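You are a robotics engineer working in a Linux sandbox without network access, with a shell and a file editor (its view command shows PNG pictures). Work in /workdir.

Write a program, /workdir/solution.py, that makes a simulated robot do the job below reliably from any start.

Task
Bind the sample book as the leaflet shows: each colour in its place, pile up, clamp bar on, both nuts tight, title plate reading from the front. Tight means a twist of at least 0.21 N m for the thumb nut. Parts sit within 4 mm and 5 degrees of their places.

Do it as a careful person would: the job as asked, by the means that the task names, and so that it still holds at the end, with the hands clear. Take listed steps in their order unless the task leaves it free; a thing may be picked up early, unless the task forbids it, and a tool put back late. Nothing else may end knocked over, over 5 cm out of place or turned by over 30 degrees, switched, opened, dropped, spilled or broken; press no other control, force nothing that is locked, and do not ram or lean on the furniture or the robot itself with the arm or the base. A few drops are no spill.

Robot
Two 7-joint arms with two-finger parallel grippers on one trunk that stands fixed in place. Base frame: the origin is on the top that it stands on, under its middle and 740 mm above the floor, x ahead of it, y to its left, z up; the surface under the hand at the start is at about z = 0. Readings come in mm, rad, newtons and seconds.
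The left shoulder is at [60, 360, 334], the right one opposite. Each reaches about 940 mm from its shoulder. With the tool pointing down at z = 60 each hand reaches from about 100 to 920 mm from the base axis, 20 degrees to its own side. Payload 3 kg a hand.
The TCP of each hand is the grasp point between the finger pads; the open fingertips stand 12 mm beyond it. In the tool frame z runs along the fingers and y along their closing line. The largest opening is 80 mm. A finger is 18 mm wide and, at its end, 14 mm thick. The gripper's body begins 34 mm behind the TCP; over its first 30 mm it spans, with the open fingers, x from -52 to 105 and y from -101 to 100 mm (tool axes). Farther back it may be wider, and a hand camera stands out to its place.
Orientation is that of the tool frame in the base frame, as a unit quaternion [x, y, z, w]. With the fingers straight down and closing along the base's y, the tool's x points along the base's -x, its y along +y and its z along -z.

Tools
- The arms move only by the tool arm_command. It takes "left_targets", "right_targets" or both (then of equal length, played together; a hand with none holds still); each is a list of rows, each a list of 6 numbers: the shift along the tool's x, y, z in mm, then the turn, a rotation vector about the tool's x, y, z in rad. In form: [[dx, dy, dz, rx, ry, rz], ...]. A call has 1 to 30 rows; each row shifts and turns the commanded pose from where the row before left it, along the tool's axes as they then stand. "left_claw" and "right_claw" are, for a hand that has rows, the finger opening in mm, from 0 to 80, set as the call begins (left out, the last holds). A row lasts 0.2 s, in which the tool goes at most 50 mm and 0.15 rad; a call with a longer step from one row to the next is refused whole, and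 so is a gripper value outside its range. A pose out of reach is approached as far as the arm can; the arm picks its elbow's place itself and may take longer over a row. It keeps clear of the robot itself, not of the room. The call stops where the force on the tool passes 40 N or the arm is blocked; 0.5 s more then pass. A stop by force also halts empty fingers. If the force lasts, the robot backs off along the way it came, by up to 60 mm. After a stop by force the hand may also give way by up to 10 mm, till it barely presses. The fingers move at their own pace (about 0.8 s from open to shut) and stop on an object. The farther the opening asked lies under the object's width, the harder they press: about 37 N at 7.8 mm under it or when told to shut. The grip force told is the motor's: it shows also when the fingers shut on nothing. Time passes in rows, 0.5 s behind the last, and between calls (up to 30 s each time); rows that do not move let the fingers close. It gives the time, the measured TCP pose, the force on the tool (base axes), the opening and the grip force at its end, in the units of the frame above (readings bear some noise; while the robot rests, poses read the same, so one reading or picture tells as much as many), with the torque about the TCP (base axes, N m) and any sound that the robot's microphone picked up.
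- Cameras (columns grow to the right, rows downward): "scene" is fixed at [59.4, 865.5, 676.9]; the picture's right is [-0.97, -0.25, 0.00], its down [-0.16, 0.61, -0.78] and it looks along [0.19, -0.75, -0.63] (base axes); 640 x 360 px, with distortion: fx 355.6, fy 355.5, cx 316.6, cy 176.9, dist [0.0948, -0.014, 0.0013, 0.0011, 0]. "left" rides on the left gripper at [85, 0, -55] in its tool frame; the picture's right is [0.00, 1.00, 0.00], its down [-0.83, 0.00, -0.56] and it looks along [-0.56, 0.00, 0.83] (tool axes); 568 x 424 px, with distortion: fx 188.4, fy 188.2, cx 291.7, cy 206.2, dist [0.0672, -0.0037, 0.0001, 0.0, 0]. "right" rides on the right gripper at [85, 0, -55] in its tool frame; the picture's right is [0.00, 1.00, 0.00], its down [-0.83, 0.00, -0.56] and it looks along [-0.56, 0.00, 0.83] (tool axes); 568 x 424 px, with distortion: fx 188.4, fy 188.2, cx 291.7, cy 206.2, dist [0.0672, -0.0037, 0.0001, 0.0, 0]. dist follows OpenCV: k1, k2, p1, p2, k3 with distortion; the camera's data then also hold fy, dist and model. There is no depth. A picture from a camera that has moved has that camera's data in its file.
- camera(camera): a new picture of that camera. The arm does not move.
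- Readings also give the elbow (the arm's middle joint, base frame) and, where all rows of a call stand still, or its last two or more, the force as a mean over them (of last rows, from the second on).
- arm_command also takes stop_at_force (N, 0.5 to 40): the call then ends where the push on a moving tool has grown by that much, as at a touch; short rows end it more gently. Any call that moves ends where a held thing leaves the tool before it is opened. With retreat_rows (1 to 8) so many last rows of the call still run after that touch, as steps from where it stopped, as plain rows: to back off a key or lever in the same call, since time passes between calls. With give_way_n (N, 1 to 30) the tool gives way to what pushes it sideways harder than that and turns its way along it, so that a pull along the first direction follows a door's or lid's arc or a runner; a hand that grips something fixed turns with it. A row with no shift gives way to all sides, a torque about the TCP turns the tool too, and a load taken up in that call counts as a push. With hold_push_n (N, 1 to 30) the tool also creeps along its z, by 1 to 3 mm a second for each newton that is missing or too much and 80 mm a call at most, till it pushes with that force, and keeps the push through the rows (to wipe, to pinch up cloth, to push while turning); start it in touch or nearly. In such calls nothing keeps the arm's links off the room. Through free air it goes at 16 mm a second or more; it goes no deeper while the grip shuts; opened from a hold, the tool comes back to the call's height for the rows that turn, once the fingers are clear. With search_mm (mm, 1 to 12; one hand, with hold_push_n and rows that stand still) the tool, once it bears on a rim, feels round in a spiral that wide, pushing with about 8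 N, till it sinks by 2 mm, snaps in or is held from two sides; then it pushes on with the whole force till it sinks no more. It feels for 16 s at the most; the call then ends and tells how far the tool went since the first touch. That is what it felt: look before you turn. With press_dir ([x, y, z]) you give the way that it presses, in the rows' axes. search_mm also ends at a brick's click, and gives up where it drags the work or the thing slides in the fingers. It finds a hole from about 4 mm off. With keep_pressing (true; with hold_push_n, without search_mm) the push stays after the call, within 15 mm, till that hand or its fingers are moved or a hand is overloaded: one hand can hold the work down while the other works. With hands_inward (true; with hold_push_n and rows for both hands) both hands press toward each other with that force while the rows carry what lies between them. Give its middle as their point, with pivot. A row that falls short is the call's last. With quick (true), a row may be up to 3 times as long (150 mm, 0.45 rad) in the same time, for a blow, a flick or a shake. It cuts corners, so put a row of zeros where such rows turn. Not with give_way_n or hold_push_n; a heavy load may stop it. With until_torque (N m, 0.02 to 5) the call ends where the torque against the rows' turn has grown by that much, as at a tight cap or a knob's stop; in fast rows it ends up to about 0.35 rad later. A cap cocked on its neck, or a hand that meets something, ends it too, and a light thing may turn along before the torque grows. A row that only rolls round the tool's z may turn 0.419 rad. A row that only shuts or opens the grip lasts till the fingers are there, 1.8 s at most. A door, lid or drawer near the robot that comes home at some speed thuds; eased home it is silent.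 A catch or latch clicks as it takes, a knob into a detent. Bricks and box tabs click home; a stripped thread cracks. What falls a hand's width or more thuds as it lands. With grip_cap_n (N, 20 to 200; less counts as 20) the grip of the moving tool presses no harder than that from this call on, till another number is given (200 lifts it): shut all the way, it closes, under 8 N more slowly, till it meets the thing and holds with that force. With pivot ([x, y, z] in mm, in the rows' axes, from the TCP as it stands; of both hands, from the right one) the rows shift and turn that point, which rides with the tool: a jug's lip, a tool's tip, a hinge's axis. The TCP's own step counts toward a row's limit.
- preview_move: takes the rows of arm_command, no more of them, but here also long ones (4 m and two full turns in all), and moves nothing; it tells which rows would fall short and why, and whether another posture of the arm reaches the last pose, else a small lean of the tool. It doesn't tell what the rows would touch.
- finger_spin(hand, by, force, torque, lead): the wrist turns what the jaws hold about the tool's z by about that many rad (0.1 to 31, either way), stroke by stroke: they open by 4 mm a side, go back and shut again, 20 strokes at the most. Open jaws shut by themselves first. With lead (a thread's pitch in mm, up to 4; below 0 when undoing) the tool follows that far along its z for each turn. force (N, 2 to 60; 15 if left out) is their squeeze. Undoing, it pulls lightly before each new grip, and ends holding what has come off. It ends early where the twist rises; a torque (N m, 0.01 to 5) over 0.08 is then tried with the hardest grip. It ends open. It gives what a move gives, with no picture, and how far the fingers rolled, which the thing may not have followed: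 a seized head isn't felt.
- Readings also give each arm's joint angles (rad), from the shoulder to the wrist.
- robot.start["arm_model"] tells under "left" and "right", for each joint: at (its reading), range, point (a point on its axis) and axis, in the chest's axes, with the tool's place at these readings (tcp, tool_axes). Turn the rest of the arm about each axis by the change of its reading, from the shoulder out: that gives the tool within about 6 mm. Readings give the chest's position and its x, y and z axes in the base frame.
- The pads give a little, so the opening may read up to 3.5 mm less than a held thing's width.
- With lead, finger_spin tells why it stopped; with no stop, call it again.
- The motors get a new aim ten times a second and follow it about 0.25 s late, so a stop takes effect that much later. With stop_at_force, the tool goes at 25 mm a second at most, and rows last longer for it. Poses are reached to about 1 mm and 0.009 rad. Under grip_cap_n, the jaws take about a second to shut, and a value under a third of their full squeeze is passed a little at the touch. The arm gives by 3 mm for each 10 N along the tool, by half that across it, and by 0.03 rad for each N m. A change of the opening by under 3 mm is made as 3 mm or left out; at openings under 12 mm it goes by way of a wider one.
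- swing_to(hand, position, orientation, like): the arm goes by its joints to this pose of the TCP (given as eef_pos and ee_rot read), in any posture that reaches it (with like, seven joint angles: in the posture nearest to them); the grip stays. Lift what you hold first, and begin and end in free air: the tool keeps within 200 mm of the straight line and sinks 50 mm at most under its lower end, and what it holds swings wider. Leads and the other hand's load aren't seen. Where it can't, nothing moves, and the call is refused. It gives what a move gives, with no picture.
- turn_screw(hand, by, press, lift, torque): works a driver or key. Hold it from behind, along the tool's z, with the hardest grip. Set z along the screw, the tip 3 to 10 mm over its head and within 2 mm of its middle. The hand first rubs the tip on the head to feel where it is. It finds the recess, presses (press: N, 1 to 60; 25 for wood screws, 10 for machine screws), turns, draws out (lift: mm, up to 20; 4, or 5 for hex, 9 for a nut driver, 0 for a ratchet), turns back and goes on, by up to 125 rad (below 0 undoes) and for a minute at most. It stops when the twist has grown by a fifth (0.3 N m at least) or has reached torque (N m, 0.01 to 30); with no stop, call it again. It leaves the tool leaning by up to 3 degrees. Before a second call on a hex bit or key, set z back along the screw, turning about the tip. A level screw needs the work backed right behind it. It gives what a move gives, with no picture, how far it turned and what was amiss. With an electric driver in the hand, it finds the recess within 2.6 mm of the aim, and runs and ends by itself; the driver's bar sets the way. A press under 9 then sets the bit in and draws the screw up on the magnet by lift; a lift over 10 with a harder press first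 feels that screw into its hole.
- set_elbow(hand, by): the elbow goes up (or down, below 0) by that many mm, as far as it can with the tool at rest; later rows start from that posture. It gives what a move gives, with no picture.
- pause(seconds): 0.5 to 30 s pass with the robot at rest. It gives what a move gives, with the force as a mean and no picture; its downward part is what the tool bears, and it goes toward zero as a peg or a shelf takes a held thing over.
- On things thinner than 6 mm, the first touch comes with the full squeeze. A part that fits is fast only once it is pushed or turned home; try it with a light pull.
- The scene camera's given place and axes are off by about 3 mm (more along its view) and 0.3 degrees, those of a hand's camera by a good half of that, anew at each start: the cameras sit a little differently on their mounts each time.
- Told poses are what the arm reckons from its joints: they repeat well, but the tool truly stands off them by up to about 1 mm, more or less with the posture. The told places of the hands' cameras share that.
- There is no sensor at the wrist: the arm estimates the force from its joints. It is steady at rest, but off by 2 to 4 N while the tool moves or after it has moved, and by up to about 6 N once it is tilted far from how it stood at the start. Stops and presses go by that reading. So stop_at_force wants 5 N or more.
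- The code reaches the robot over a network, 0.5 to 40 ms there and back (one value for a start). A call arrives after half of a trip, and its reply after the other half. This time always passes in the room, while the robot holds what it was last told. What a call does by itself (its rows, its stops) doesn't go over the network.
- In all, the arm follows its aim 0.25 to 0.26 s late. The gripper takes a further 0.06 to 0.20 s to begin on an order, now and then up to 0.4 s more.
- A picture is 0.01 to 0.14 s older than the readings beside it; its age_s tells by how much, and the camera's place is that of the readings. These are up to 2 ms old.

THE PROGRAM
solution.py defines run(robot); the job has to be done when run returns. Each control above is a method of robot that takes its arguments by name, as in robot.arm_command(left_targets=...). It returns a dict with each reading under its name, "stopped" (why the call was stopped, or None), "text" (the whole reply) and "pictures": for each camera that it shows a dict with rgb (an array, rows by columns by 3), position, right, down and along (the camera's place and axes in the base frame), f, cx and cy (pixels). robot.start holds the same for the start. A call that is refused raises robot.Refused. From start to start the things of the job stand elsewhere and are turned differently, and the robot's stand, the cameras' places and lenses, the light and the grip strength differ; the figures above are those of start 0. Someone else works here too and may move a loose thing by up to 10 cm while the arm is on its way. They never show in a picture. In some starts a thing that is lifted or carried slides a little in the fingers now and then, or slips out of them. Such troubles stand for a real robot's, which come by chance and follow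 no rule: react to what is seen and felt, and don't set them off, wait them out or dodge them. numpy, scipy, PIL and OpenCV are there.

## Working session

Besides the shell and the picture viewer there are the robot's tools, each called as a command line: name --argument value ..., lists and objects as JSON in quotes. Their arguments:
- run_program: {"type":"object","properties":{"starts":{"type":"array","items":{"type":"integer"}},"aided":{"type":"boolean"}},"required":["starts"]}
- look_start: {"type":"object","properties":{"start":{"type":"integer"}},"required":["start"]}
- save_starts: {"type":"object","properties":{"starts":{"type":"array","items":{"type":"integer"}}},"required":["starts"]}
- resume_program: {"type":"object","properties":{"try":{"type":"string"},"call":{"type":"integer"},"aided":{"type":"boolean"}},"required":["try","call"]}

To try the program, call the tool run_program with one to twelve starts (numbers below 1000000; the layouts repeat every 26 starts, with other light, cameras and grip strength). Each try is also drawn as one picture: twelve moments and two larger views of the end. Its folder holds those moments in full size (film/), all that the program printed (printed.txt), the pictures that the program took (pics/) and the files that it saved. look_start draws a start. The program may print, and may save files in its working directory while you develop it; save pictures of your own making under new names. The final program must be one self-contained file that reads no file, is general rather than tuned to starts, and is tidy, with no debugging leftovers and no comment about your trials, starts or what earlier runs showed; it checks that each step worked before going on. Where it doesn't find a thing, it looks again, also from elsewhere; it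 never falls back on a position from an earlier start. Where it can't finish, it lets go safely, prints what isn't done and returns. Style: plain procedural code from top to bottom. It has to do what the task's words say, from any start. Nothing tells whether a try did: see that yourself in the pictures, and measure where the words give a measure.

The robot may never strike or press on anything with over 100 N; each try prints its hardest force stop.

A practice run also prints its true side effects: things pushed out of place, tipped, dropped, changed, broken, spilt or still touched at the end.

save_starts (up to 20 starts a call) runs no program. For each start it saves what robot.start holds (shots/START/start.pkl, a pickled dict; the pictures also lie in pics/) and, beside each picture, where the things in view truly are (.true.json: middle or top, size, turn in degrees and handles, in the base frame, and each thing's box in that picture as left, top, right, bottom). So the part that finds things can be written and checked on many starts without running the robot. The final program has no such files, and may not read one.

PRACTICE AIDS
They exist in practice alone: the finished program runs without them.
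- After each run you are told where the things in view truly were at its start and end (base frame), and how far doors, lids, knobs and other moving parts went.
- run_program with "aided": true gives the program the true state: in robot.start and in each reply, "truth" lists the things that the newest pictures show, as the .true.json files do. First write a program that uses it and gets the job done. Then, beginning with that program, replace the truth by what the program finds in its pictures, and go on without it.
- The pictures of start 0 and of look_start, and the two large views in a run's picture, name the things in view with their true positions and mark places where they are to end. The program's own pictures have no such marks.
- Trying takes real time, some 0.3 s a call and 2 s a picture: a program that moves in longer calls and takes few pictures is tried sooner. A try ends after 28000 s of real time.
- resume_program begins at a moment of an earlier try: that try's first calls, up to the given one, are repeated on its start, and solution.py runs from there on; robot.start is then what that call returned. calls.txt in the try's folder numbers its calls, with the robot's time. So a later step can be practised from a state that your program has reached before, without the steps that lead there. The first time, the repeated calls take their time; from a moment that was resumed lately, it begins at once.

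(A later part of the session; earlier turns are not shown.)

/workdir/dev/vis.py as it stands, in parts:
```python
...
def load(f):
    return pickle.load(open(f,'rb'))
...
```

run_program --starts '[96,104,97,103,129,111,113,131]' --aided true

```text
start 96: the program ran to its end; ended at 1513 s after 926 calls; force stops 0; side effects: none; picture: runs/047_start96/film.png
truly, at the start (base frame, mm): grey swatch middle [428.0, 24.0, 5.0], turned -79.0 degrees; brown swatch middle [399.0, 345.0, 5.0], turned -85.0 degrees; red swatch middle [441.0, 435.0, 5.0], turned -97.0 degrees; blue swatch middle [418.0, -66.0, 5.0], turned -92.0 degrees; beige swatch middle [420.0, -281.0, 5.0], turned 66.0 degrees; orange swatch middle [490.0, 535.0, 5.0], turned -88.0 degrees; green swatch middle [123.0, -161.0, 5.0], turned 127.0 degrees; purple swatch middle [157.0, 486.0, 5.0], turned 177.0 degrees; yellow swatch middle [143.0, -24.0, 5.0], turned -165.0 degrees; clamp bar middle [347.0, 633.0, 5.0], turned -11.0 degrees; title plate middle [270.0, -330.0, 7.0], turned -28.0 degrees; thumb nut middle [350.0, 529.0, 8.0], turned -46.0 degrees; leaflet middle [629.0, 185.0, 133.0], turned -90.0 degrees; sample board middle [340.0, 185.0, 39.0], turned -90.0 degrees
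truly, at the end (base frame, mm): grey swatch middle [363.0, 225.0, 16.0], turned -90.0 degrees; brown swatch middle [361.0, 141.0, 16.0], turned -91.0 degrees; red swatch middle [374.0, 225.0, 24.0], turned -90.0 degrees; blue swatch middle [372.0, 141.0, 24.0], turned -91.0 degrees; beige swatch middle [385.0, 226.0, 33.0], turned -90.0 degrees; orange swatch middle [384.0, 140.0, 33.0], turned -91.0 degrees; green swatch middle [396.0, 226.0, 42.0], turned -90.0 degrees; purple swatch middle [394.0, 141.0, 42.0], turned -91.0 degrees; black swatch middle [407.0, 225.0, 51.0], turned -90.0 degrees; yellow swatch middle [406.0, 141.0, 51.0], turned -91.0 degrees; clamp bar middle [431.0, 182.0, 61.0], turned -92.0 degrees; title plate middle [257.0, 187.0, 18.0], turned -91.0 degrees; thumb nut middle [430.0, 126.0, 73.0], turned -110.0 degrees; thumb nut middle [432.0, 240.0, 73.0], turned -7.0 degrees; green packet middle [220.0, 998.0, 9.0], turned -93.0 degrees; pink tin middle [310.0, 998.0, 9.0], turned -90.0 degrees
The sample book is bound.

start 104: the program ran to its end; ended at 1308 s after 881 calls; force stops 0; side effects: none; picture: runs/047_start104/film.png
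truly, at the start (base frame, mm): grey swatch middle [432.0, -229.0, 5.0], turned 3.0 degrees; brown swatch middle [429.0, 148.0, 5.0], turned -90.0 degrees; red swatch middle [397.0, 499.0, 5.0], turned -98.0 degrees; blue swatch middle [340.0, -309.0, 5.0], turned -175.0 degrees; beige swatch middle [554.0, -339.0, 5.0], turned -152.0 degrees; orange swatch middle [467.0, 328.0, 5.0], turned -89.0 degrees; green swatch middle [148.0, -101.0, 5.0], turned -80.0 degrees; purple swatch middle [109.0, 46.0, 5.0], turned -36.0 degrees; black swatch middle [440.0, 241.0, 5.0], turned -71.0 degrees; yellow swatch middle [221.0, -203.0, 5.0], turned -34.0 degrees; clamp bar middle [348.0, 398.0, 5.0], turned -6.0 degrees; title plate middle [365.0, -505.0, 7.0], turned 125.0 degrees; thumb nut middle [304.0, 232.0, 8.0], turned 94.0 degrees; thumb nut middle [225.0, -293.0, 8.0], turned 59.0 degrees; leaflet middle [629.0, -15.0, 133.0], turned -90.0 degrees; sample board middle [340.0, -15.0, 39.0], turned -90.0 degrees
truly, at the end (base frame, mm): grey swatch middle [370.0, 2.0, 16.0], turned -99.0 degrees; brown swatch middle [356.0, -82.0, 16.0], turned -99.0 degrees; red swatch middle [380.0, 1.0, 24.0], turned -99.0 degrees; blue swatch middle [367.0, -85.0, 24.0], turned -99.0 degrees; beige swatch middle [391.0, -2.0, 33.0], turned -99.0 degrees; orange swatch middle [379.0, -87.0, 33.0], turned -99.0 degrees; green swatch middle [402.0, -3.0, 42.0], turned -99.0 degrees; purple swatch middle [388.0, -87.0, 42.0], turned -99.0 degrees; black swatch middle [413.0, -5.0, 51.0], turned -99.0 degrees; yellow swatch middle [399.0, -90.0, 51.0], turned -99.0 degrees; clamp bar middle [430.0, -50.0, 61.0], turned -99.0 degrees; title plate middle [258.0, -23.0, 18.0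], turned -99.0 degrees; thumb nut middle [421.0, -107.0, 73.0], turned -26.0 degrees; thumb nut middle [440.0, 5.0, 73.0], turned 24.0 degrees; green packet middle [220.0, 798.0, 9.0], turned -93.0 degrees; pink tin middle [310.0, 798.0, 9.0], turned -90.0 degrees
truly, parts that move: kit box inner wall turns from 90 (shut) to 0 (open) degrees: -0 at the start, -0 to -0 on the way, -0 at the end
The sample book is bound.

start 97: the program ran to its end; ended at 1385 s after 941 calls; force stops 0; side effects: none; picture: runs/047_start97/film.png
truly, at the start (base frame, mm): grey swatch middle [367.0, -286.0, 5.0], turned -89.0 degrees; brown swatch middle [371.0, 54.0, 5.0], turned -91.0 degrees; red swatch middle [315.0, 144.0, 5.0], turned 94.0 degrees; blue swatch middle [460.0, -363.0, 5.0], turned -94.0 degrees; beige swatch middle [486.0, -462.0, 5.0], turned 85.0 degrees; orange swatch middle [571.0, 218.0, 5.0], turned -8.0 degrees; green swatch middle [241.0, -379.0, 5.0], turned -91.0 degrees; purple swatch middle [157.0, -125.0, 5.0], turned -26.0 degrees; black swatch middle [137.0, 16.0, 5.0], turned 124.0 degrees; yellow swatch middle [347.0, -494.0, 5.0], turned 28.0 degrees; clamp bar middle [335.0, 391.0, 5.0], turned -178.0 degrees; title plate middle [224.0, -539.0, 7.0], turned 32.0 degrees; thumb nut middle [277.0, 275.0, 8.0], turned -100.0 degrees; thumb nut middle [247.0, -454.0, 8.0], turned 66.0 degrees; leaflet middle [624.0, -105.0, 133.0], turned -90.0 degrees; sample board middle [340.0, -115.0, 39.0], turned -90.0 degrees
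truly, at the end (base frame, mm): grey swatch middle [364.0, -74.0, 16.0], turned -91.0 degrees; brown swatch middle [362.0, -159.0, 16.0], turned -91.0 degrees; red swatch middle [373.0, -74.0, 24.0], turned -91.0 degrees; blue swatch middle [372.0, -161.0, 24.0], turned -91.0 degrees; beige swatch middle [384.0, -74.0, 33.0], turned -91.0 degrees; orange swatch middle [382.0, -161.0, 33.0], turned -91.0 degrees; green swatch middle [395.0, -75.0, 42.0], turned -91.0 degrees; purple swatch middle [393.0, -160.0, 42.0], turned -91.0 degrees; black swatch middle [406.0, -75.0, 51.0], turned -91.0 degrees; yellow swatch middle [405.0, -160.0, 51.0], turned -91.0 degrees; clamp bar middle [429.0, -119.0, 61.0], turned 89.0 degrees; title plate middle [256.0, -115.0, 18.0], turned -91.0 degrees; thumb nut middle [428.0, -175.0, 73.0], turned 151.0 degrees; thumb nut middle [431.0, -61.0, 73.0], turned 67.0 degrees; green packet middle [220.0, 698.0, 9.0], turned -93.0 degrees; pink tin middle [310.0, 698.0, 9.0], turned -90.0 degrees
The sample book is bound.

start 103: the program ran to its end; ended at 1431 s after 845 calls; force stops 0; side effects: none; picture: runs/047_start103/film.png
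truly, at the start (base frame, mm): grey swatch middle [413.0, 27.0, 5.0], turned -80.0 degrees; brown swatch middle [400.0, 407.0, 5.0], turned -87.0 degrees; red swatch middle [618.0, 482.0, 5.0], turned -71.0 degrees; blue swatch middle [463.0, -129.0, 5.0], turned 81.0 degrees; beige swatch middle [561.0, -245.0, 5.0], turned 79.0 degrees; orange swatch middle [440.0, 601.0, 5.0], turned 98.0 degrees; green swatch middle [155.0, -86.0, 5.0], turned -67.0 degrees; purple swatch middle [148.0, 479.0, 5.0], turned 16.0 degrees; black swatch middle [194.0, 353.0, 5.0], turned -78.0 degrees; yellow swatch middle [103.0, 94.0, 5.0], turned 137.0 degrees; clamp bar middle [451.0, 708.0, 5.0], turned -165.0 degrees; thumb nut middle [287.0, 585.0, 8.0], turned 150.0 degrees; leaflet middle [629.0, 185.0, 133.0], turned -90.0 degrees; sample board middle [340.0, 185.0, 39.0], turned -90.0 degrees
truly, at the end (base frame, mm): grey swatch middle [360.0, 229.0, 16.0], turned -90.0 degrees; brown swatch middle [362.0, 142.0, 16.0], turned -90.0 degrees; red swatch middle [371.0, 228.0, 24.0], turned -90.0 degrees; blue swatch middle [371.0, 143.0, 24.0], turned -90.0 degrees; beige swatch middle [382.0, 228.0, 33.0], turned -90.0 degrees; orange swatch middle [383.0, 142.0, 33.0], turned -89.0 degrees; green swatch middle [393.0, 229.0, 42.0], turned -90.0 degrees; purple swatch middle [393.0, 142.0, 42.0], turned -89.0 degrees; black swatch middle [404.0, 229.0, 51.0], turned -89.0 degrees; yellow swatch middle [404.0, 142.0, 51.0], turned -89.0 degrees; clamp bar middle [428.0, 185.0, 61.0], turned 91.0 degrees; title plate middle [254.0, 184.0, 18.0], turned -90.0 degrees; thumb nut middle [428.0, 243.0, 73.0], turned 79.0 degrees; thumb nut middle [429.0, 129.0, 73.0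], turned -13.0 degrees; pink tin middle [310.0, 998.0, 9.0], turned -90.0 degrees
truly, parts that move: kit box inner wall turns from 90 (shut) to 0 (open) degrees: -0 at the start, -0 to -0 on the way, -0 at the end
The sample book is bound.

start 129: the program ran to its end; ended at 1490 s after 924 calls; force stops 0; side effects: none; picture: runs/047_start129/film.png
truly, at the start (base frame, mm): grey swatch middle [413.0, 27.0, 5.0], turned -80.0 degrees; brown swatch middle [400.0, 407.0, 5.0], turned -87.0 degrees; red swatch middle [618.0, 482.0, 5.0], turned -71.0 degrees; blue swatch middle [463.0, -129.0, 5.0], turned 81.0 degrees; beige swatch middle [561.0, -245.0, 5.0], turned 79.0 degrees; orange swatch middle [440.0, 601.0, 5.0], turned 98.0 degrees; green swatch middle [155.0, -86.0, 5.0], turned -67.0 degrees; purple swatch middle [148.0, 479.0, 5.0], turned 16.0 degrees; black swatch middle [194.0, 353.0, 5.0], turned -78.0 degrees; yellow swatch middle [103.0, 94.0, 5.0], turned 137.0 degrees; clamp bar middle [451.0, 708.0, 5.0], turned -165.0 degrees; thumb nut middle [287.0, 585.0, 8.0], turned 150.0 degrees; leaflet middle [629.0, 185.0, 133.0], turned -90.0 degrees; sample board middle [340.0, 185.0, 39.0], turned -90.0 degrees
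truly, at the end (base frame, mm): grey swatch middle [361.0, 230.0, 16.0], turned -91.0 degrees; brown swatch middle [360.0, 143.0, 16.0], turned -91.0 degrees; red swatch middle [372.0, 230.0, 24.0], turned -91.0 degrees; blue swatch middle [371.0, 145.0, 24.0], turned -91.0 degrees; beige swatch middle [383.0, 229.0, 33.0], turned -91.0 degrees; orange swatch middle [382.0, 143.0, 33.0], turned -91.0 degrees; green swatch middle [394.0, 228.0, 42.0], turned -91.0 degrees; purple swatch middle [393.0, 143.0, 42.0], turned -91.0 degrees; black swatch middle [405.0, 229.0, 51.0], turned -91.0 degrees; yellow swatch middle [404.0, 143.0, 51.0], turned -91.0 degrees; clamp bar middle [429.0, 185.0, 61.0], turned 89.0 degrees; title plate middle [255.0, 188.0, 18.0], turned -91.0 degrees; thumb nut middle [430.0, 243.0, 73.0], turned -3.0 degrees; thumb nut middle [428.0, 129.0, 73.0], turned -12.0 degrees; green packet middle [220.0, 998.0, 9.0], turned -93.0 degrees; pink tin middle [310.0, 998.0, 9.0], turned -90.0 degrees
The sample book is bound.

start 111: the program ran to its end; ended at 1413 s after 861 calls; force stops 0; side effects: none; picture: runs/047_start111/film.png
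truly, at the start (base frame, mm): grey swatch middle [385.0, -210.0, 5.0], turned -106.0 degrees; brown swatch middle [416.0, 141.0, 5.0], turned -79.0 degrees; red swatch middle [470.0, 278.0, 5.0], turned -115.0 degrees; blue swatch middle [392.0, -322.0, 5.0], turned -83.0 degrees; beige swatch middle [627.0, -410.0, 5.0], turned -87.0 degrees; orange swatch middle [371.0, 503.0, 5.0], turned 104.0 degrees; green swatch middle [186.0, -223.0, 5.0], turned 123.0 degrees; purple swatch middle [92.0, 160.0, 5.0], turned 25.0 degrees; black swatch middle [135.0, 14.0, 5.0], turned 18.0 degrees; yellow swatch middle [171.0, -99.0, 5.0], turned -179.0 degrees; clamp bar middle [335.0, 427.0, 5.0], turned 0.0 degrees; title plate middle [404.0, -530.0, 7.0], turned -2.0 degrees; thumb nut middle [353.0, 343.0, 8.0], turned 85.0 degrees; thumb nut middle [307.0, -440.0, 8.0], turned -108.0 degrees; leaflet middle [629.0, -15.0, 133.0], turned -90.0 degrees
truly, at the end (base frame, mm): grey swatch middle [360.0, 28.0, 16.0], turned -90.0 degrees; brown swatch middle [360.0, -57.0, 16.0], turned -90.0 degrees; red swatch middle [371.0, 28.0, 24.0], turned -90.0 degrees; blue swatch middle [371.0, -57.0, 24.0], turned -90.0 degrees; beige swatch middle [381.0, 29.0, 33.0], turned -90.0 degrees; orange swatch middle [381.0, -57.0, 33.0], turned -90.0 degrees; green swatch middle [392.0, 28.0, 42.0], turned -90.0 degrees; purple swatch middle [392.0, -57.0, 42.0], turned -90.0 degrees; black swatch middle [403.0, 28.0, 51.0], turned -90.0 degrees; yellow swatch middle [403.0, -58.0, 51.0], turned -90.0 degrees; clamp bar middle [427.0, -14.0, 61.0], turned -90.0 degrees; title plate middle [254.0, -14.0, 18.0], turned -90.0 degrees; thumb nut middle [428.0, -72.0, 73.0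], turned 39.0 degrees; thumb nut middle [428.0, 42.0, 73.0], turned -124.0 degrees
The sample book is bound.

start 113: the program ran to its end; ended at 2277 s after 1578 calls; force stops 0; side effects: none; picture: runs/047_start113/film.png
truly, at the start (base frame, mm): grey swatch middle [430.0, -87.0, 5.0], turned -87.0 degrees; brown swatch middle [404.0, 248.0, 5.0], turned -100.0 degrees; red swatch middle [438.0, 342.0, 5.0], turned -85.0 degrees; blue swatch middle [424.0, -170.0, 5.0], turned -92.0 degrees; beige swatch middle [563.0, -321.0, 5.0], turned 5.0 degrees; orange swatch middle [469.0, 461.0, 5.0], turned -62.0 degrees; green swatch middle [179.0, -224.0, 5.0], turned 60.0 degrees; purple swatch middle [198.0, 341.0, 5.0], turned -23.0 degrees; black swatch middle [293.0, 477.0, 5.0], turned 117.0 degrees; yellow swatch middle [287.0, -125.0, 5.0], turned -177.0 degrees; clamp bar middle [274.0, 582.0, 5.0], turned 172.0 degrees; title plate middle [304.0, -346.0, 7.0], turned -68.0 degrees; thumb nut middle [276.0, 305.0, 8.0], turned -172.0 degrees; thumb nut middle [385.0, -235.0, 8.0], turned 0.0 degrees; leaflet middle [629.0, 85.0, 133.0], turned -90.0 degrees; sample board middle [340.0, 85.0, 39.0], turned -90.0 degrees
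truly, at the end (base frame, mm): grey swatch middle [361.0, 128.0, 16.0], turned -90.0 degrees; brown swatch middle [360.0, 43.0, 16.0], turned -90.0 degrees; red swatch middle [371.0, 129.0, 24.0], turned -90.0 degrees; blue swatch middle [371.0, 42.0, 24.0], turned -90.0 degrees; beige swatch middle [382.0, 128.0, 33.0], turned -90.0 degrees; orange swatch middle [383.0, 42.0, 33.0], turned -90.0 degrees; green swatch middle [394.0, 128.0, 42.0], turned -90.0 degrees; purple swatch middle [395.0, 43.0, 42.0], turned -90.0 degrees; black swatch middle [404.0, 129.0, 51.0], turned -90.0 degrees; yellow swatch middle [404.0, 42.0, 51.0], turned -90.0 degrees; clamp bar middle [428.0, 85.0, 61.0], turned 90.0 degrees; title plate middle [386.0, 309.0, 7.0], turned 91.0 degrees; thumb nut middle [429.0, 28.0, 73.0], turned 74.0 degrees; thumb nut middle [429.0, 142.0, 73.0], turned -49.0 degrees
Not done: title plate is not in.

start 131: the program ran to its end; ended at 1383 s after 870 calls; force stops 0; side effects: none; picture: runs/047_start131/film.png
truly, at the start (base frame, mm): grey swatch middle [436.0, -66.0, 5.0], turned -88.0 degrees; brown swatch middle [395.0, 247.0, 5.0], turned -85.0 degrees; red swatch middle [423.0, 333.0, 5.0], turned -94.0 degrees; blue swatch middle [391.0, -211.0, 5.0], turned -86.0 degrees; beige swatch middle [557.0, -241.0, 5.0], turned 16.0 degrees; orange swatch middle [591.0, 460.0, 5.0], turned -47.0 degrees; green swatch middle [274.0, -78.0, 5.0], turned -112.0 degrees; yellow swatch middle [150.0, -157.0, 5.0], turned 118.0 degrees; clamp bar middle [385.0, 560.0, 5.0], turned -89.0 degrees; title plate middle [398.0, -356.0, 7.0], turned -50.0 degrees; thumb nut middle [311.0, 373.0, 8.0], turned 156.0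 degrees; thumb nut middle [307.0, -309.0, 8.0], turned 15.0 degrees; leaflet middle [629.0, 85.0, 133.0], turned -90.0 degrees; sample board middle [340.0, 85.0, 39.0], turned -90.0 degrees
truly, at the end (base frame, mm): grey swatch middle [358.0, 127.0, 16.0], turned -91.0 degrees; brown swatch middle [357.0, 42.0, 16.0], turned -91.0 degrees; red swatch middle [369.0, 129.0, 24.0], turned -91.0 degrees; blue swatch middle [368.0, 41.0, 24.0], turned -91.0 degrees; beige swatch middle [380.0, 128.0, 33.0], turned -91.0 degrees; orange swatch middle [379.0, 41.0, 33.0], turned -91.0 degrees; green swatch middle [391.0, 127.0, 42.0], turned -91.0 degrees; purple swatch middle [390.0, 42.0, 42.0], turned -91.0 degrees; black swatch middle [402.0, 127.0, 51.0], turned -91.0 degrees; yellow swatch middle [401.0, 41.0, 51.0], turned -91.0 degrees; clamp bar middle [427.0, 84.0, 61.0], turned 89.0 degrees; title plate middle [253.0, 86.0, 18.0], turned -90.0 degrees; thumb nut middle [427.0, 141.0, 73.0], turned 36.0 degrees; thumb nut middle [426.0, 27.0, 73.0], turned 67.0 degrees
truly, parts that move: kit box inner wall turns from 90 (shut) to 0 (open) degrees: -0 at the start, -0 to -0 on the way, -0 at the end
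The sample book is bound.
```

```bash
cd /workdir; cp dev/final_043.py solution.py; python3 - <<'E'
import re
for s in (96,104,97,103,129,111,113,131):
    out='\n== %d'%s; on=False; dt=False; buf=''
    for l in open('runs/047_start%d/log.txt'%s):
        if '>tighten' in l: out+='\n T '+' '.join(l.split()[1:3]); on=True
        elif '>draw_tight' in l: dt=True; free=float(l.split()[2]); buf='\n    free %.2f:'%free; n=0
        elif 'twist_now' in l and dt:
            t,g=map(float,l.split()[-1].split('/')); buf+=' %d/%.1f'%(round(100*(t-free)),g); n+=1
        elif 'draw_tight ->' in l:
            dt=False
            out+= buf+' '+l.split()[-1] if n>9 or 'True' in l else ' .'
        elif 'GRIP' in l: grip=l.split()[-1]
        elif 'tighten ->' in l: out+=' grip '+grip+' => '+l.split()[-1]
        elif 'board True' in l and on: out+='\n    '+l.strip()[:50]; on=False
    print(out)
E
```

```text
== 96
 T left first
    free 0.02: 27/25.6 22/25.6 25/25.6 40/25.6 32/25.6 38/25.6 31/25.6 34/25.6 33/25.7 43/25.9 33/26.3 34/26.5 15/26.6 35/26.8 27/27.0 22/27.2 True grip 28.90 => True
    board True [339.8 183.7 -0.2 y-0.1 t0.1] truth (34
 T right second .
    free -0.08: 33/25.6 29/25.6 50/25.6 42/25.6 44/25.6 64/25.6 49/25.6 29/25.7 42/25.9 True grip 27.10 => True
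    board True [340.8 183.7 0.2 y-0.9 t0.0] truth (341

== 104
 T right first .
    free -0.05: 23/26.2 24/26.2 28/26.2 28/26.2 16/26.5 20/26.5 14/26.5 3/26.9 13/26.9 26/27.2 23/27.2 23/27.2 21/27.2 23/27.2 17/27.2 25/27.2 7/26.9 13/26.9 2/26.5 10/26.2 1/25.8 -8/25.5 38/25.5 35/25.5 35/25.5 37/25.5 False
    free -0.05: 19/26.9 30/26.9 36/27.2 22/27.2 28/27.2 29/27.2 23/27.2 8/27.2 1/27.2 0/26.9 False
    free -0.05: 35/25.8 21/25.8 29/25.8 37/25.8 -9/25.8 -14/20.1 -10/0.0 6/0.0 -2/0.0 1/0.0 -4/0.0 15/0.0 -10/0.0 4/0.0 -4/0.0 6/0.0 -3/0.0 -7/0.0 5/0.0 -5/0.0 8/0.0 11/0.0 8/0.0 -11/0.0 -17/0.0 2/0.0 False grip 33.00 => False
    board True [343.9 -36.7 -0.2 y-7.4 t0.0] truth (34
 T left first
    free 0.05: 28/26.5 48/26.9 42/26.9 26/27.2 33/27.2 29/27.2 22/27.2 20/27.2 20/27.2 22/27.2 27/26.9 17/26.9 16/26.5 4/26.5 -5/26.2 -6/25.5 20/25.5 30/25.5 51/25.5 29/25.8 38/26.2 34/26.5 29/26.5 47/26.9 43/26.9 53/27.2 True grip 28.10 => True
    board True [343.9 -36.7 -0.2 y-9.3 t0.0] truth (34
 T right second
    free -0.04: -2/25.5 3/25.5 22/25.5 17/25.5 23/25.5 31/25.5 18/25.5 17/25.5 26/25.5 40/25.5 36/25.5 47/25.5 40/25.8 27/26.2 40/26.2 30/26.5 19/26.9 34/26.9 16/27.2 True grip 26.90 => True
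    board True [342.4 -36.8 -0.3 y-9.1 t0.0] truth (34

== 97
 T right first .
    free -0.03: 31/25.5 25/25.5 31/25.5 22/25.5 22/25.5 15/25.5 14/25.5 26/25.5 22/25.5 15/25.5 30/25.5 27/25.5 27/25.5 39/25.5 25/25.5 39/25.8 29/26.1 35/26.4 27/26.7 23/26.7 23/27.0 True grip 21.10 => True
    board True [340.6 -116.8 0.2 y-0.3 t0.0] truth (34
 T right second
    free -0.03: 25/25.5 27/25.5 29/25.5 30/25.5 33/25.5 33/25.8 25/26.1 35/26.4 27/26.7 26/27.0 True grip 20.80 => True
    board True [339.9 -117.0 -0.0 y-0.7 t0.0] truth (3

== 103
 T right first
    free -0.03: 27/25.5 11/25.5 20/25.5 23/25.5 27/25.5 11/25.5 24/25.5 26/25.5 21/25.5 31/26.0 25/26.2 30/26.4 28/26.8 20/26.8 16/27.1 True grip 20.90 => True
    board True [339.7 183.9 0.2 y-0.6 t0.0] truth (340
 T left second .
    free 0.08: 10/25.5 5/25.5 10/25.5 20/25.5 28/25.5 38/25.5 49/25.5 40/25.5 31/25.5 22/26.0 25/26.4 18/26.4 25/26.8 23/27.1 True grip 21.20 => True
    board True [338.1 185.3 -0.1 y0.1 t0.0] truth (339

== 129
 T right first
    free 0.15: 30/25.6 47/25.6 31/25.6 32/25.6 37/25.6 36/25.6 41/26.0 16/26.4 26/26.4 13/26.8 27/27.0 11/27.2 True grip 22.90 => True
    board True [341.0 184.8 0.0 y-0.4 t0.0] truth (340
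 T left second
    free -0.08: 26/25.6 25/25.6 38/25.6 31/25.6 39/26.0 27/26.4 23/26.4 24/26.8 31/26.8 25/27.2 True grip 23.00 => True
    board True [341.9 186.3 -0.0 y-1.2 t0.0] truth (34

== 111
 T left first
    free -0.10: 25/25.5 29/25.5 28/25.5 24/25.5 14/25.5 23/25.5 9/25.5 27/25.8 28/26.0 18/26.3 15/26.6 22/26.6 18/26.9 15/27.2 True grip 24.90 => True
    board True [340.3 -14.2 -0.3 y-0.2 t0.0] truth (34
 T right second
    free 0.05: 28/25.5 20/25.5 28/25.8 27/26.0 19/26.3 22/26.6 21/26.9 15/26.9 7/27.2 True grip 25.10 => True
    board True [340.6 -14.2 0.2 y-0.0 t0.0] truth (340

== 113
 T right first
    free -0.22: 13/25.5 14/25.5 17/25.5 31/25.5 38/25.5 30/25.5 35/25.5 37/25.5 52/25.5 51/25.5 30/25.8 39/26.1 49/26.4 38/26.7 45/26.7 True grip 27.80 => True
    board True [340.1 85.9 -0.3 y-0.9 t0.0] truth (340
 T right second .
    free -0.28: 25/25.5 26/25.5 28/25.5 34/25.5 40/25.5 48/25.5 33/25.5 41/25.5 47/25.5 45/25.5 52/25.5 62/25.5 True grip 28.00 => True
    board True [340.1 86.8 -0.5 y-0.2 t0.1] truth (341

== 131
 T left first
    free 0.10: 26/25.5 23/25.5 26/25.5 42/25.5 34/25.5 33/25.6 36/26.0 32/26.0 44/26.5 35/26.6 21/26.7 25/27.0 True grip 26.40 => True
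    board True [338.0 86.5 0.1 y-0.9 t0.0] truth (339.
 T right second . . . .
    free -0.03: 11/25.5 9/25.5 15/25.5 9/25.5 14/25.5 29/25.5 28/25.5 32/25.5 30/25.5 2/25.5 26/25.5 22/25.5 22/25.8 29/26.0 28/26.2 31/26.5 21/26.7 27/26.9 17/27.0 True grip 26.80 => True
    board True [337.8 84.5 -0.2 y-0.8 t0.0] truth (339
```

```bash
cd /workdir; awk '/>fit_part title plate/{p=1} p' runs/047_start113/log.txt | cut -c1-170 | head -90
```

```text
>fit_part title plate #767
 >take title plate #767
  !! #770 t1270 (249.60,-713.30,340.80)  chest axes: [[1.0, 0.0, 0.0], [0.0, 1.0, 0.0], [0.0, 0.0, 1.0]]
  reach_for title plate False -> (left,[0.0 0.0 17.0 y-0.0 t-0.0],44,None)
  pic 774 left [307.4 -348.0 87.3 y-67.8 t0.1]
  see title plate True  [304.5 -345.7 0.0 y-68.1 t0.0] truth (304.00,-346.00,7.00) -68.00 0
  !! #783 t1290 (304.40,-345.40,86.80) row 6 (left hand): the held thing left the tool 
  >look_for title plate #786
   pic 792 right [419.3 -338.4 228.0 y3.5 t14.9]
   see title plate True  [304.2 -344.0 0.0 y-68.3 t0.0] truth (304.00,-347.00,7.00) -68.00 0
  look_for -> True
 take -> None
 >take title plate #792
  !! #795 t1311 (247.40,-712.40,341.70)  chest axes: [[1.0, 0.0, 0.0], [0.0, 1.0, 0.0], [0.0, 0.0, 1.0]]
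  reach_for title plate False -> (left,[0.0 0.0 17.0 y-0.0 t-0.0],44,None)
  pic 799 left [306.5 -342.9 83.3 y-68.0 t0.2]
  see title plate True  [304.2 -345.6 0.0 y-68.0 t0.0] truth (304.00,-347.00,7.00) -68.00 0
 take -> (left,[-0.2 -0.4 16.7 y0.0 t-0.5])
 >put_in left title plate [-0.2 -0.4 16.7 y0.0 t-0.5] #805
  INJECTED DROP title plate [427.0 90.5 98.2 y-90.1 t0.2]
  >look_for title plate #813
   pic 816 left [426.8 90.6 189.5 y-36.5 t15.2]
   see title plate False title plate face down [387.1 114.8 55.9 y92.4 t2.7] truth (387.00,114.00,62.00) -88.00 180
  look_for -> False
 put_in -> None
 >turn_up title plate face down #816
  >take title plate face down #816
   reach_for title plate face down False -> (left,[56.0 0.0 14.0 y180.0 t-0.0],31,None)
   pic 819 left [381.6 167.6 142.1 y-87.8 t1.8]
   see title plate face down True  [386.8 115.3 55.6 y-87.7 t0.7] truth (387.00,114.00,62.00) -88.00 180
  take -> (left,[56.3 0.3 14.0 y-179.9 t-0.2])
  >hand_over left title plate face down [56.3 0.3 14.0 y-179.9 t-0.2] #828
   preview: right hand would fall short: row 24 (row 24: the arm would meet the robot's body; short by 77.0 mm and 0.768 rad; another posture of the arm reaches the last 
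   preview: right hand would fall short: row 24 (row 24: the arm would meet the robot's body; short by 77.0 mm and 0.768 rad; another posture of the arm reaches the last 
   preview: right hand would fall short: row 14 (row 14: the arm would meet the robot's body; short by 77.0 mm and 0.768 rad; another posture of the arm reaches the last 
   preview: right hand would fall short: row 14 (row 14: the arm would meet the robot's body; short by 77.0 mm and 0.768 rad; another posture of the arm reaches the last 
   preview: right hand would fall short: row 14 (row 14: the arm would meet the robot's body; short by 77.0 mm and 0.768 rad; another posture of the arm reaches the last 
   preview: right hand would fall short: row 14 (row 14: the arm would meet the robot's body; short by 78.0 mm and 0.768 rad; another posture of the arm reaches the last 
   preview: right hand would fall short: row 15 (row 15: the arm would meet the robot's body; short by 79.0 mm and 0.785 rad; another posture of the arm reaches the last 
   travel FAILED right [380.0 -290.0 260.0 y90.0 t-0.0]
  hand_over -> (left,title plate face down,[56.3 0.3 14.0 y-179.9 t-0.2])
  >lay_down left title plate face down [56.3 0.3 14.0 y-179.9 t-0.2] #837
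   pic 845 left [378.4 331.2 84.4 y-90.2 t-0.6]
   see title plate face down True  [378.5 274.4 0.0 y89.6 t0.0]
  lay_down -> None
 turn_up -> None
 >turn_up title plate face down #845
  >take title plate face down #845
   reach_for title plate face down False -> (left,[0.0 0.0 14.0 y180.0 t-0.0],44,None)
   pic 848 left [378.4 274.6 83.8 y-90.2 t0.0]
   see title plate face down True  [378.9 274.4 0.0 y89.7 t0.0]
  take -> (left,[0.3 0.0 13.7 y-179.9 t-0.1])
  >hand_over left title plate face down [0.3 0.0 13.7 y-179.9 t-0.1] #855
   preview: right hand would fall short: row 24 (row 24: the arm would meet the robot's body; short by 103.0 mm and 0.785 rad; another posture of the arm reaches the last
   preview: right hand would fall short: row 24 (row 24: the arm would meet the robot's body; short by 103.0 mm and 0.785 rad; another posture of the arm reaches the last
   preview: right hand would fall short: row 14 (row 14: the arm would meet the robot's body; short by 103.0 mm and 0.785 rad; another posture of the arm reaches the last
   preview: right hand would fall short: row 14 (row 14: the arm would meet the robot's body; short by 103.0 mm and 0.785 rad; another posture of the arm reaches the last
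   preview: right hand would fall short: row 14 (row 14: the arm would meet the robot's body; short by 103.0 mm and 0.785 rad; another posture of the arm reaches the last
   preview: right hand would fall short: row 14 (row 14: the arm would meet the robot's body; short by 104.0 mm and 0.803 rad; another posture of the arm reaches the last
   preview: right hand would fall short: row 15 (row 15: the arm would meet the robot's body; short by 102.0 mm and 0.785 rad; another posture of the arm reaches the last
   travel FAILED right [380.0 -290.0 260.0 y90.0 t-0.0]
  hand_over -> (left,title plate face down,[0.3 0.0 13.7 y-179.9 t-0.1])
  >lay_down left title plate face down [0.3 0.0 13.7 y-179.9 t-0.1] #864
   pic 872 left [378.3 274.7 83.2 y-90.2 t0.1]
   see title plate face down True  [379.2 274.4 0.0 y89.7 t0.0]
  lay_down -> None
 turn_up -> None
 >turn_up title plate face down #872
  >take title plate face down #872
   reach_for title plate face down False -> (left,[0.0 0.0 14.0 y180.0 t-0.0],44,None)
   pic 875 left [379.0 274.0 84.2 y-90.2 t-0.1]
   see title plate face down True  [379.0 274.5 0.0 y89.7 t0.0]
  take -> (left,[0.9 0.7 13.7 y-179.9 t-0.3])
  >hand_over left title plate face down [0.9 0.7 13.7 y-179.9 t-0.3] #882
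   preview: right hand would fall short: row 24 (row 24: the arm would meet the robot's body; short by 102.0 mm and 0.785 rad; another posture of the arm reaches the last
   preview: right hand would fall short: row 24 (row 24: the arm would meet the robot's body; short by 102.0 mm and 0.785 rad; another posture of the arm reaches the last
   preview: right hand would fall short: row 14 (row 14: the arm would meet the robot's body; short by 103.0 mm and 0.785 rad; another posture of the arm reaches the last
   preview: right hand would fall short: row 14 (row 14: the arm would meet the robot's body; short by 103.0 mm and 0.785 rad; another posture of the arm reaches the last
   preview: right hand would fall short: row 14 (row 14: the arm would meet the robot's body; short by 103.0 mm and 0.785 rad; another posture of the arm reaches the last
   preview: right hand would fall short: row 14 (row 14: the arm would meet the robot's body; short by 104.0 mm and 0.803 rad; another posture of the arm reaches the last
   preview: right hand would fall short: row 15 (row 15: the arm would meet the robot's body; short by 102.0 mm and 0.785 rad; another posture of the arm reaches the last
   travel FAILED right [380.0 -290.0 260.0 y90.0 t-0.0]
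  hand_over -> (left,title plate face down,[0.9 0.7 13.7 y-179.9 t-0.3])
  >lay_down left title plate face down [0.9 0.7 13.7 y-179.9 t-0.3] #891
   pic 899 left [378.2 275.7 83.5 y-89.8 t-0.3]
   see title plate face down True  [378.4 275.1 0.0 y90.1 t0.0]
  lay_down -> None
 turn_up -> None
 >turn_up title plate face down #899
  >take title plate face down #899
```

```bash
cd /workdir; python3 - <<'E'
import pickle,glob,numpy as np
def show(f):
    v=pickle.load(open(f,'rb'));r=v['r']
    k=[k for k in r if 'right_joint' in k][0]
    print(f[5:],r['right_eef_pos'],r[k],r['right_elbow'],'| L',r['left_eef_pos'],r[k.replace('right','left')])
for n in (774,792,799,816,848): show('runs/047_start113/v%04d.pkl'%n)
for f in sorted(glob.glob('runs/041_start138/v01[5-9]*.pkl')): show(f)
for f in sorted(glob.glob('runs/041_start131/v0[12][89012]*.pkl'))[-7:]: show(f)
v=pickle.load(open('shots/0/start.pkl','rb')) if glob.glob('shots/0/start.pkl') else pickle.load(open(glob.glob('shots/*/start.pkl')[0],'rb'))
print([j['range'] for j in v['arm_model']['right']['joints']] if 'joints' in v['arm_model']['right'] else v['arm_model']['right'])
E
grep -c "travel FAILED" runs/047_start*/log.txt; grep -h "preview:" runs/047_start113/log.txt | cut -c1-60 | sort | uniq -c | sort -n | tail -3
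```

```text
047_start113/v0774.pkl [249.7, -713.2, 340.6] [-2.852, 1.148, 2.098, 2.431, -0.915, 1.56, 0.768] [-180.1, -505.8, 501.0] | L [307.4, -348.0, 87.3] [0.929, 1.0, 0.45, 1.248, -0.457, 0.995, 0.262]
047_start113/v0792.pkl [419.3, -338.4, 228.0] [-1.728, 0.983, 1.855, 2.541, -0.827, 1.435, 0.702] [99.0, -618.9, 528.1] | L [249.3, 714.2, 338.2] [-0.702, -0.478, -0.351, 2.51, -0.176, 1.094, 0.145]
047_start113/v0799.pkl [247.2, -712.4, 341.7] [-2.847, 1.176, 2.1, 2.433, -0.927, 1.58, 0.778] [-183.1, -508.1, 494.1] | L [306.5, -342.9, 83.3] [0.925, 0.986, 0.443, 1.281, -0.456, 0.976, 0.264]
047_start113/v0816.pkl [247.3, -712.4, 341.7] [-2.847, 1.176, 2.1, 2.433, -0.927, 1.58, 0.777] [-183.1, -508.1, 494.1] | L [426.8, 90.6, 189.5] [0.012, 0.094, 0.627, 2.334, -0.07, 1.0, 0.052]
047_start113/v0848.pkl [247.2, -712.5, 341.7] [-2.848, 1.176, 2.1, 2.433, -0.927, 1.58, 0.777] [-183.1, -508.1, 494.1] | L [378.4, 274.6, 83.8] [-0.253, 0.002, 0.515, 2.937, -0.007, 0.201, -1.306]
041_start138/v0152.pkl [248.3, -713.4, 341.9] [-1.004, -0.461, -0.072, 2.513, -0.038, 1.087, 0.031] [18.9, -307.1, 654.0] | L [370.0, 611.8, 190.1] [-1.101, -0.08, 0.421, 2.522, 0.042, 0.955, -0.038]
041_start138/v0156.pkl [248.6, -713.3, 341.8] [-1.002, -0.461, -0.072, 2.513, -0.038, 1.087, 0.031] [18.9, -307.1, 654.0] | L [341.5, -340.9, 83.5] [0.752, 1.107, 0.686, 1.194, -0.7, 1.07, 0.389]
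041_start138/v0186.pkl [365.9, -289.1, 86.4] [0.162, -0.044, 0.072, 2.981, 0.024, 0.208, -2.147] [126.9, -342.8, 652.9] | L [247.8, 712.4, 340.1] [-1.545, -0.508, 0.426, 2.513, 0.225, 1.107, -0.185]
041_start138/v0192.pkl [248.3, -712.7, 339.5] [-0.892, -0.464, -0.175, 2.515, -0.087, 1.089, 0.07] [6.0, -316.2, 653.0] | L [409.4, 610.2, 94.9] [-1.426, 0.223, 0.733, 2.613, -0.403, 0.393, 1.171]
041_start138/v0195.pkl [248.4, -712.7, 339.5] [-0.892, -0.464, -0.175, 2.515, -0.087, 1.087, 0.07] [6.0, -316.2, 653.0] | L [407.9, 594.7, 94.9] [-1.415, 0.199, 0.749, 2.648, -0.38, 0.374, 1.183]
041_start131/v0109.pkl [247.8, -714.5, 338.3] [-2.852, 1.161, 2.089, 2.429, -0.918, 1.564, 0.766] [-182.0, -506.9, 497.0] | L [384.1, 561.0, 83.8] [-0.414, 0.101, -0.129, 2.779, 0.056, 0.26, 0.993]
041_start131/v0123.pkl [248.4, -713.9, 338.4] [-2.85, 1.161, 2.089, 2.429, -0.918, 1.564, 0.768] [-180.9, -506.9, 498.0] | L [366.1, 559.1, 190.1] [-0.785, -0.175, 0.213, 2.632, 0.04, 0.939, -0.037]
041_start131/v0126.pkl [248.4, -713.9, 338.4] [-2.85, 1.161, 2.089, 2.429, -0.918, 1.564, 0.768] [-180.9, -506.9, 498.0] | L [368.4, 562.1, 84.3] [-0.798, 0.077, 0.204, 2.817, -0.037, 0.253, 0.738]
041_start131/v0182.pkl [248.5, -713.9, 338.4] [-2.85, 1.161, 2.089, 2.429, -0.918, 1.564, 0.768] [-180.9, -506.9, 498.0] | L [498.5, 528.7, 190.2] [-1.342, 0.202, 0.984, 2.279, -0.183, 1.023, 0.138]
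041_start131/v0187.pkl [549.1, -354.9, 83.6] [-1.065, 0.595, 0.986, 2.361, -0.904, 0.634, 1.918] [225.2, -515.1, 569.9] | L [247.7, 712.3, 340.8] [-1.651, -0.538, 0.522, 2.512, 0.284, 1.121, -0.236]
041_start131/v0216.pkl [248.1, -712.8, 340.6] [-2.847, 1.18, 2.098, 2.435, -0.93, 1.574, 0.78] [-183.9, -508.9, 493.0] | L [406.6, 444.2, 86.4] [-1.34, 0.094, 1.019, 2.847, -0.318, 0.258, -0.012]
041_start131/v0219.pkl [248.2, -712.8, 340.6] [-2.847, 1.18, 2.098, 2.435, -0.93, 1.574, 0.78] [-183.9, -508.9, 493.0] | L [535.8, 511.2, 95.5] [-0.929, 0.356, 0.572, 2.384, -0.412, 0.489, 1.148]
{'at': [-0.01396, -0.50737, 0.02985, 2.73737, 0.01868, 0.91193, 0.00122], 'range': [[-2.86234, 2.86234], [-1.72788, 1.72788], [-2.86234, 2.86234], [0.10472, 3.03687], [-2.86234, 2.86234], [-0.57596, 3.12414], [-3.64774, 2.07694]], 'point': [[60.0, -360.0, 0.0], [60.0, -360.0, 0.0], [-93.5, -357.8, 276.2], [-21.4, -356.4, 316.3], [332.6, -354.6, 146.3], [332.6, -354.6, 146.3], [420.6, -354.5, 39.2]], 'axis': [[0.0, 0.0, 1.0], [0.014, 0.9999, 0.0], [-0.4859, 0.0068, 0.874], [-0.0121, 0.9998, -0.0145], [0.7904, 0.0007, -0.6126], [-0.0007, 1.0, 0.0002], [-0.0005, 0.0002, -1.0]], 'slides': [False, False, False, False, False, False, False], 'tcp': [420.5, -354.5, -60.8], 'tool_axes': [[-1.0, 0.0005, 0.0005], [0.0005, 1.0, 0.0002], [-0.0005, 0.0002, -1.0]]}
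runs/047_start103/log.txt:0
runs/047_start104/log.txt:0
runs/047_start111/log.txt:1
runs/047_start113/log.txt:28
runs/047_start129/log.txt:13
runs/047_start131/log.txt:2
runs/047_start96/log.txt:0
runs/047_start97/log.txt:12
     28    preview: right hand would fall short: row 15 (row 15: the
     56    preview: right hand would fall short: row 24 (row 24: the
    112    preview: right hand would fall short: row 14 (row 14: the
```

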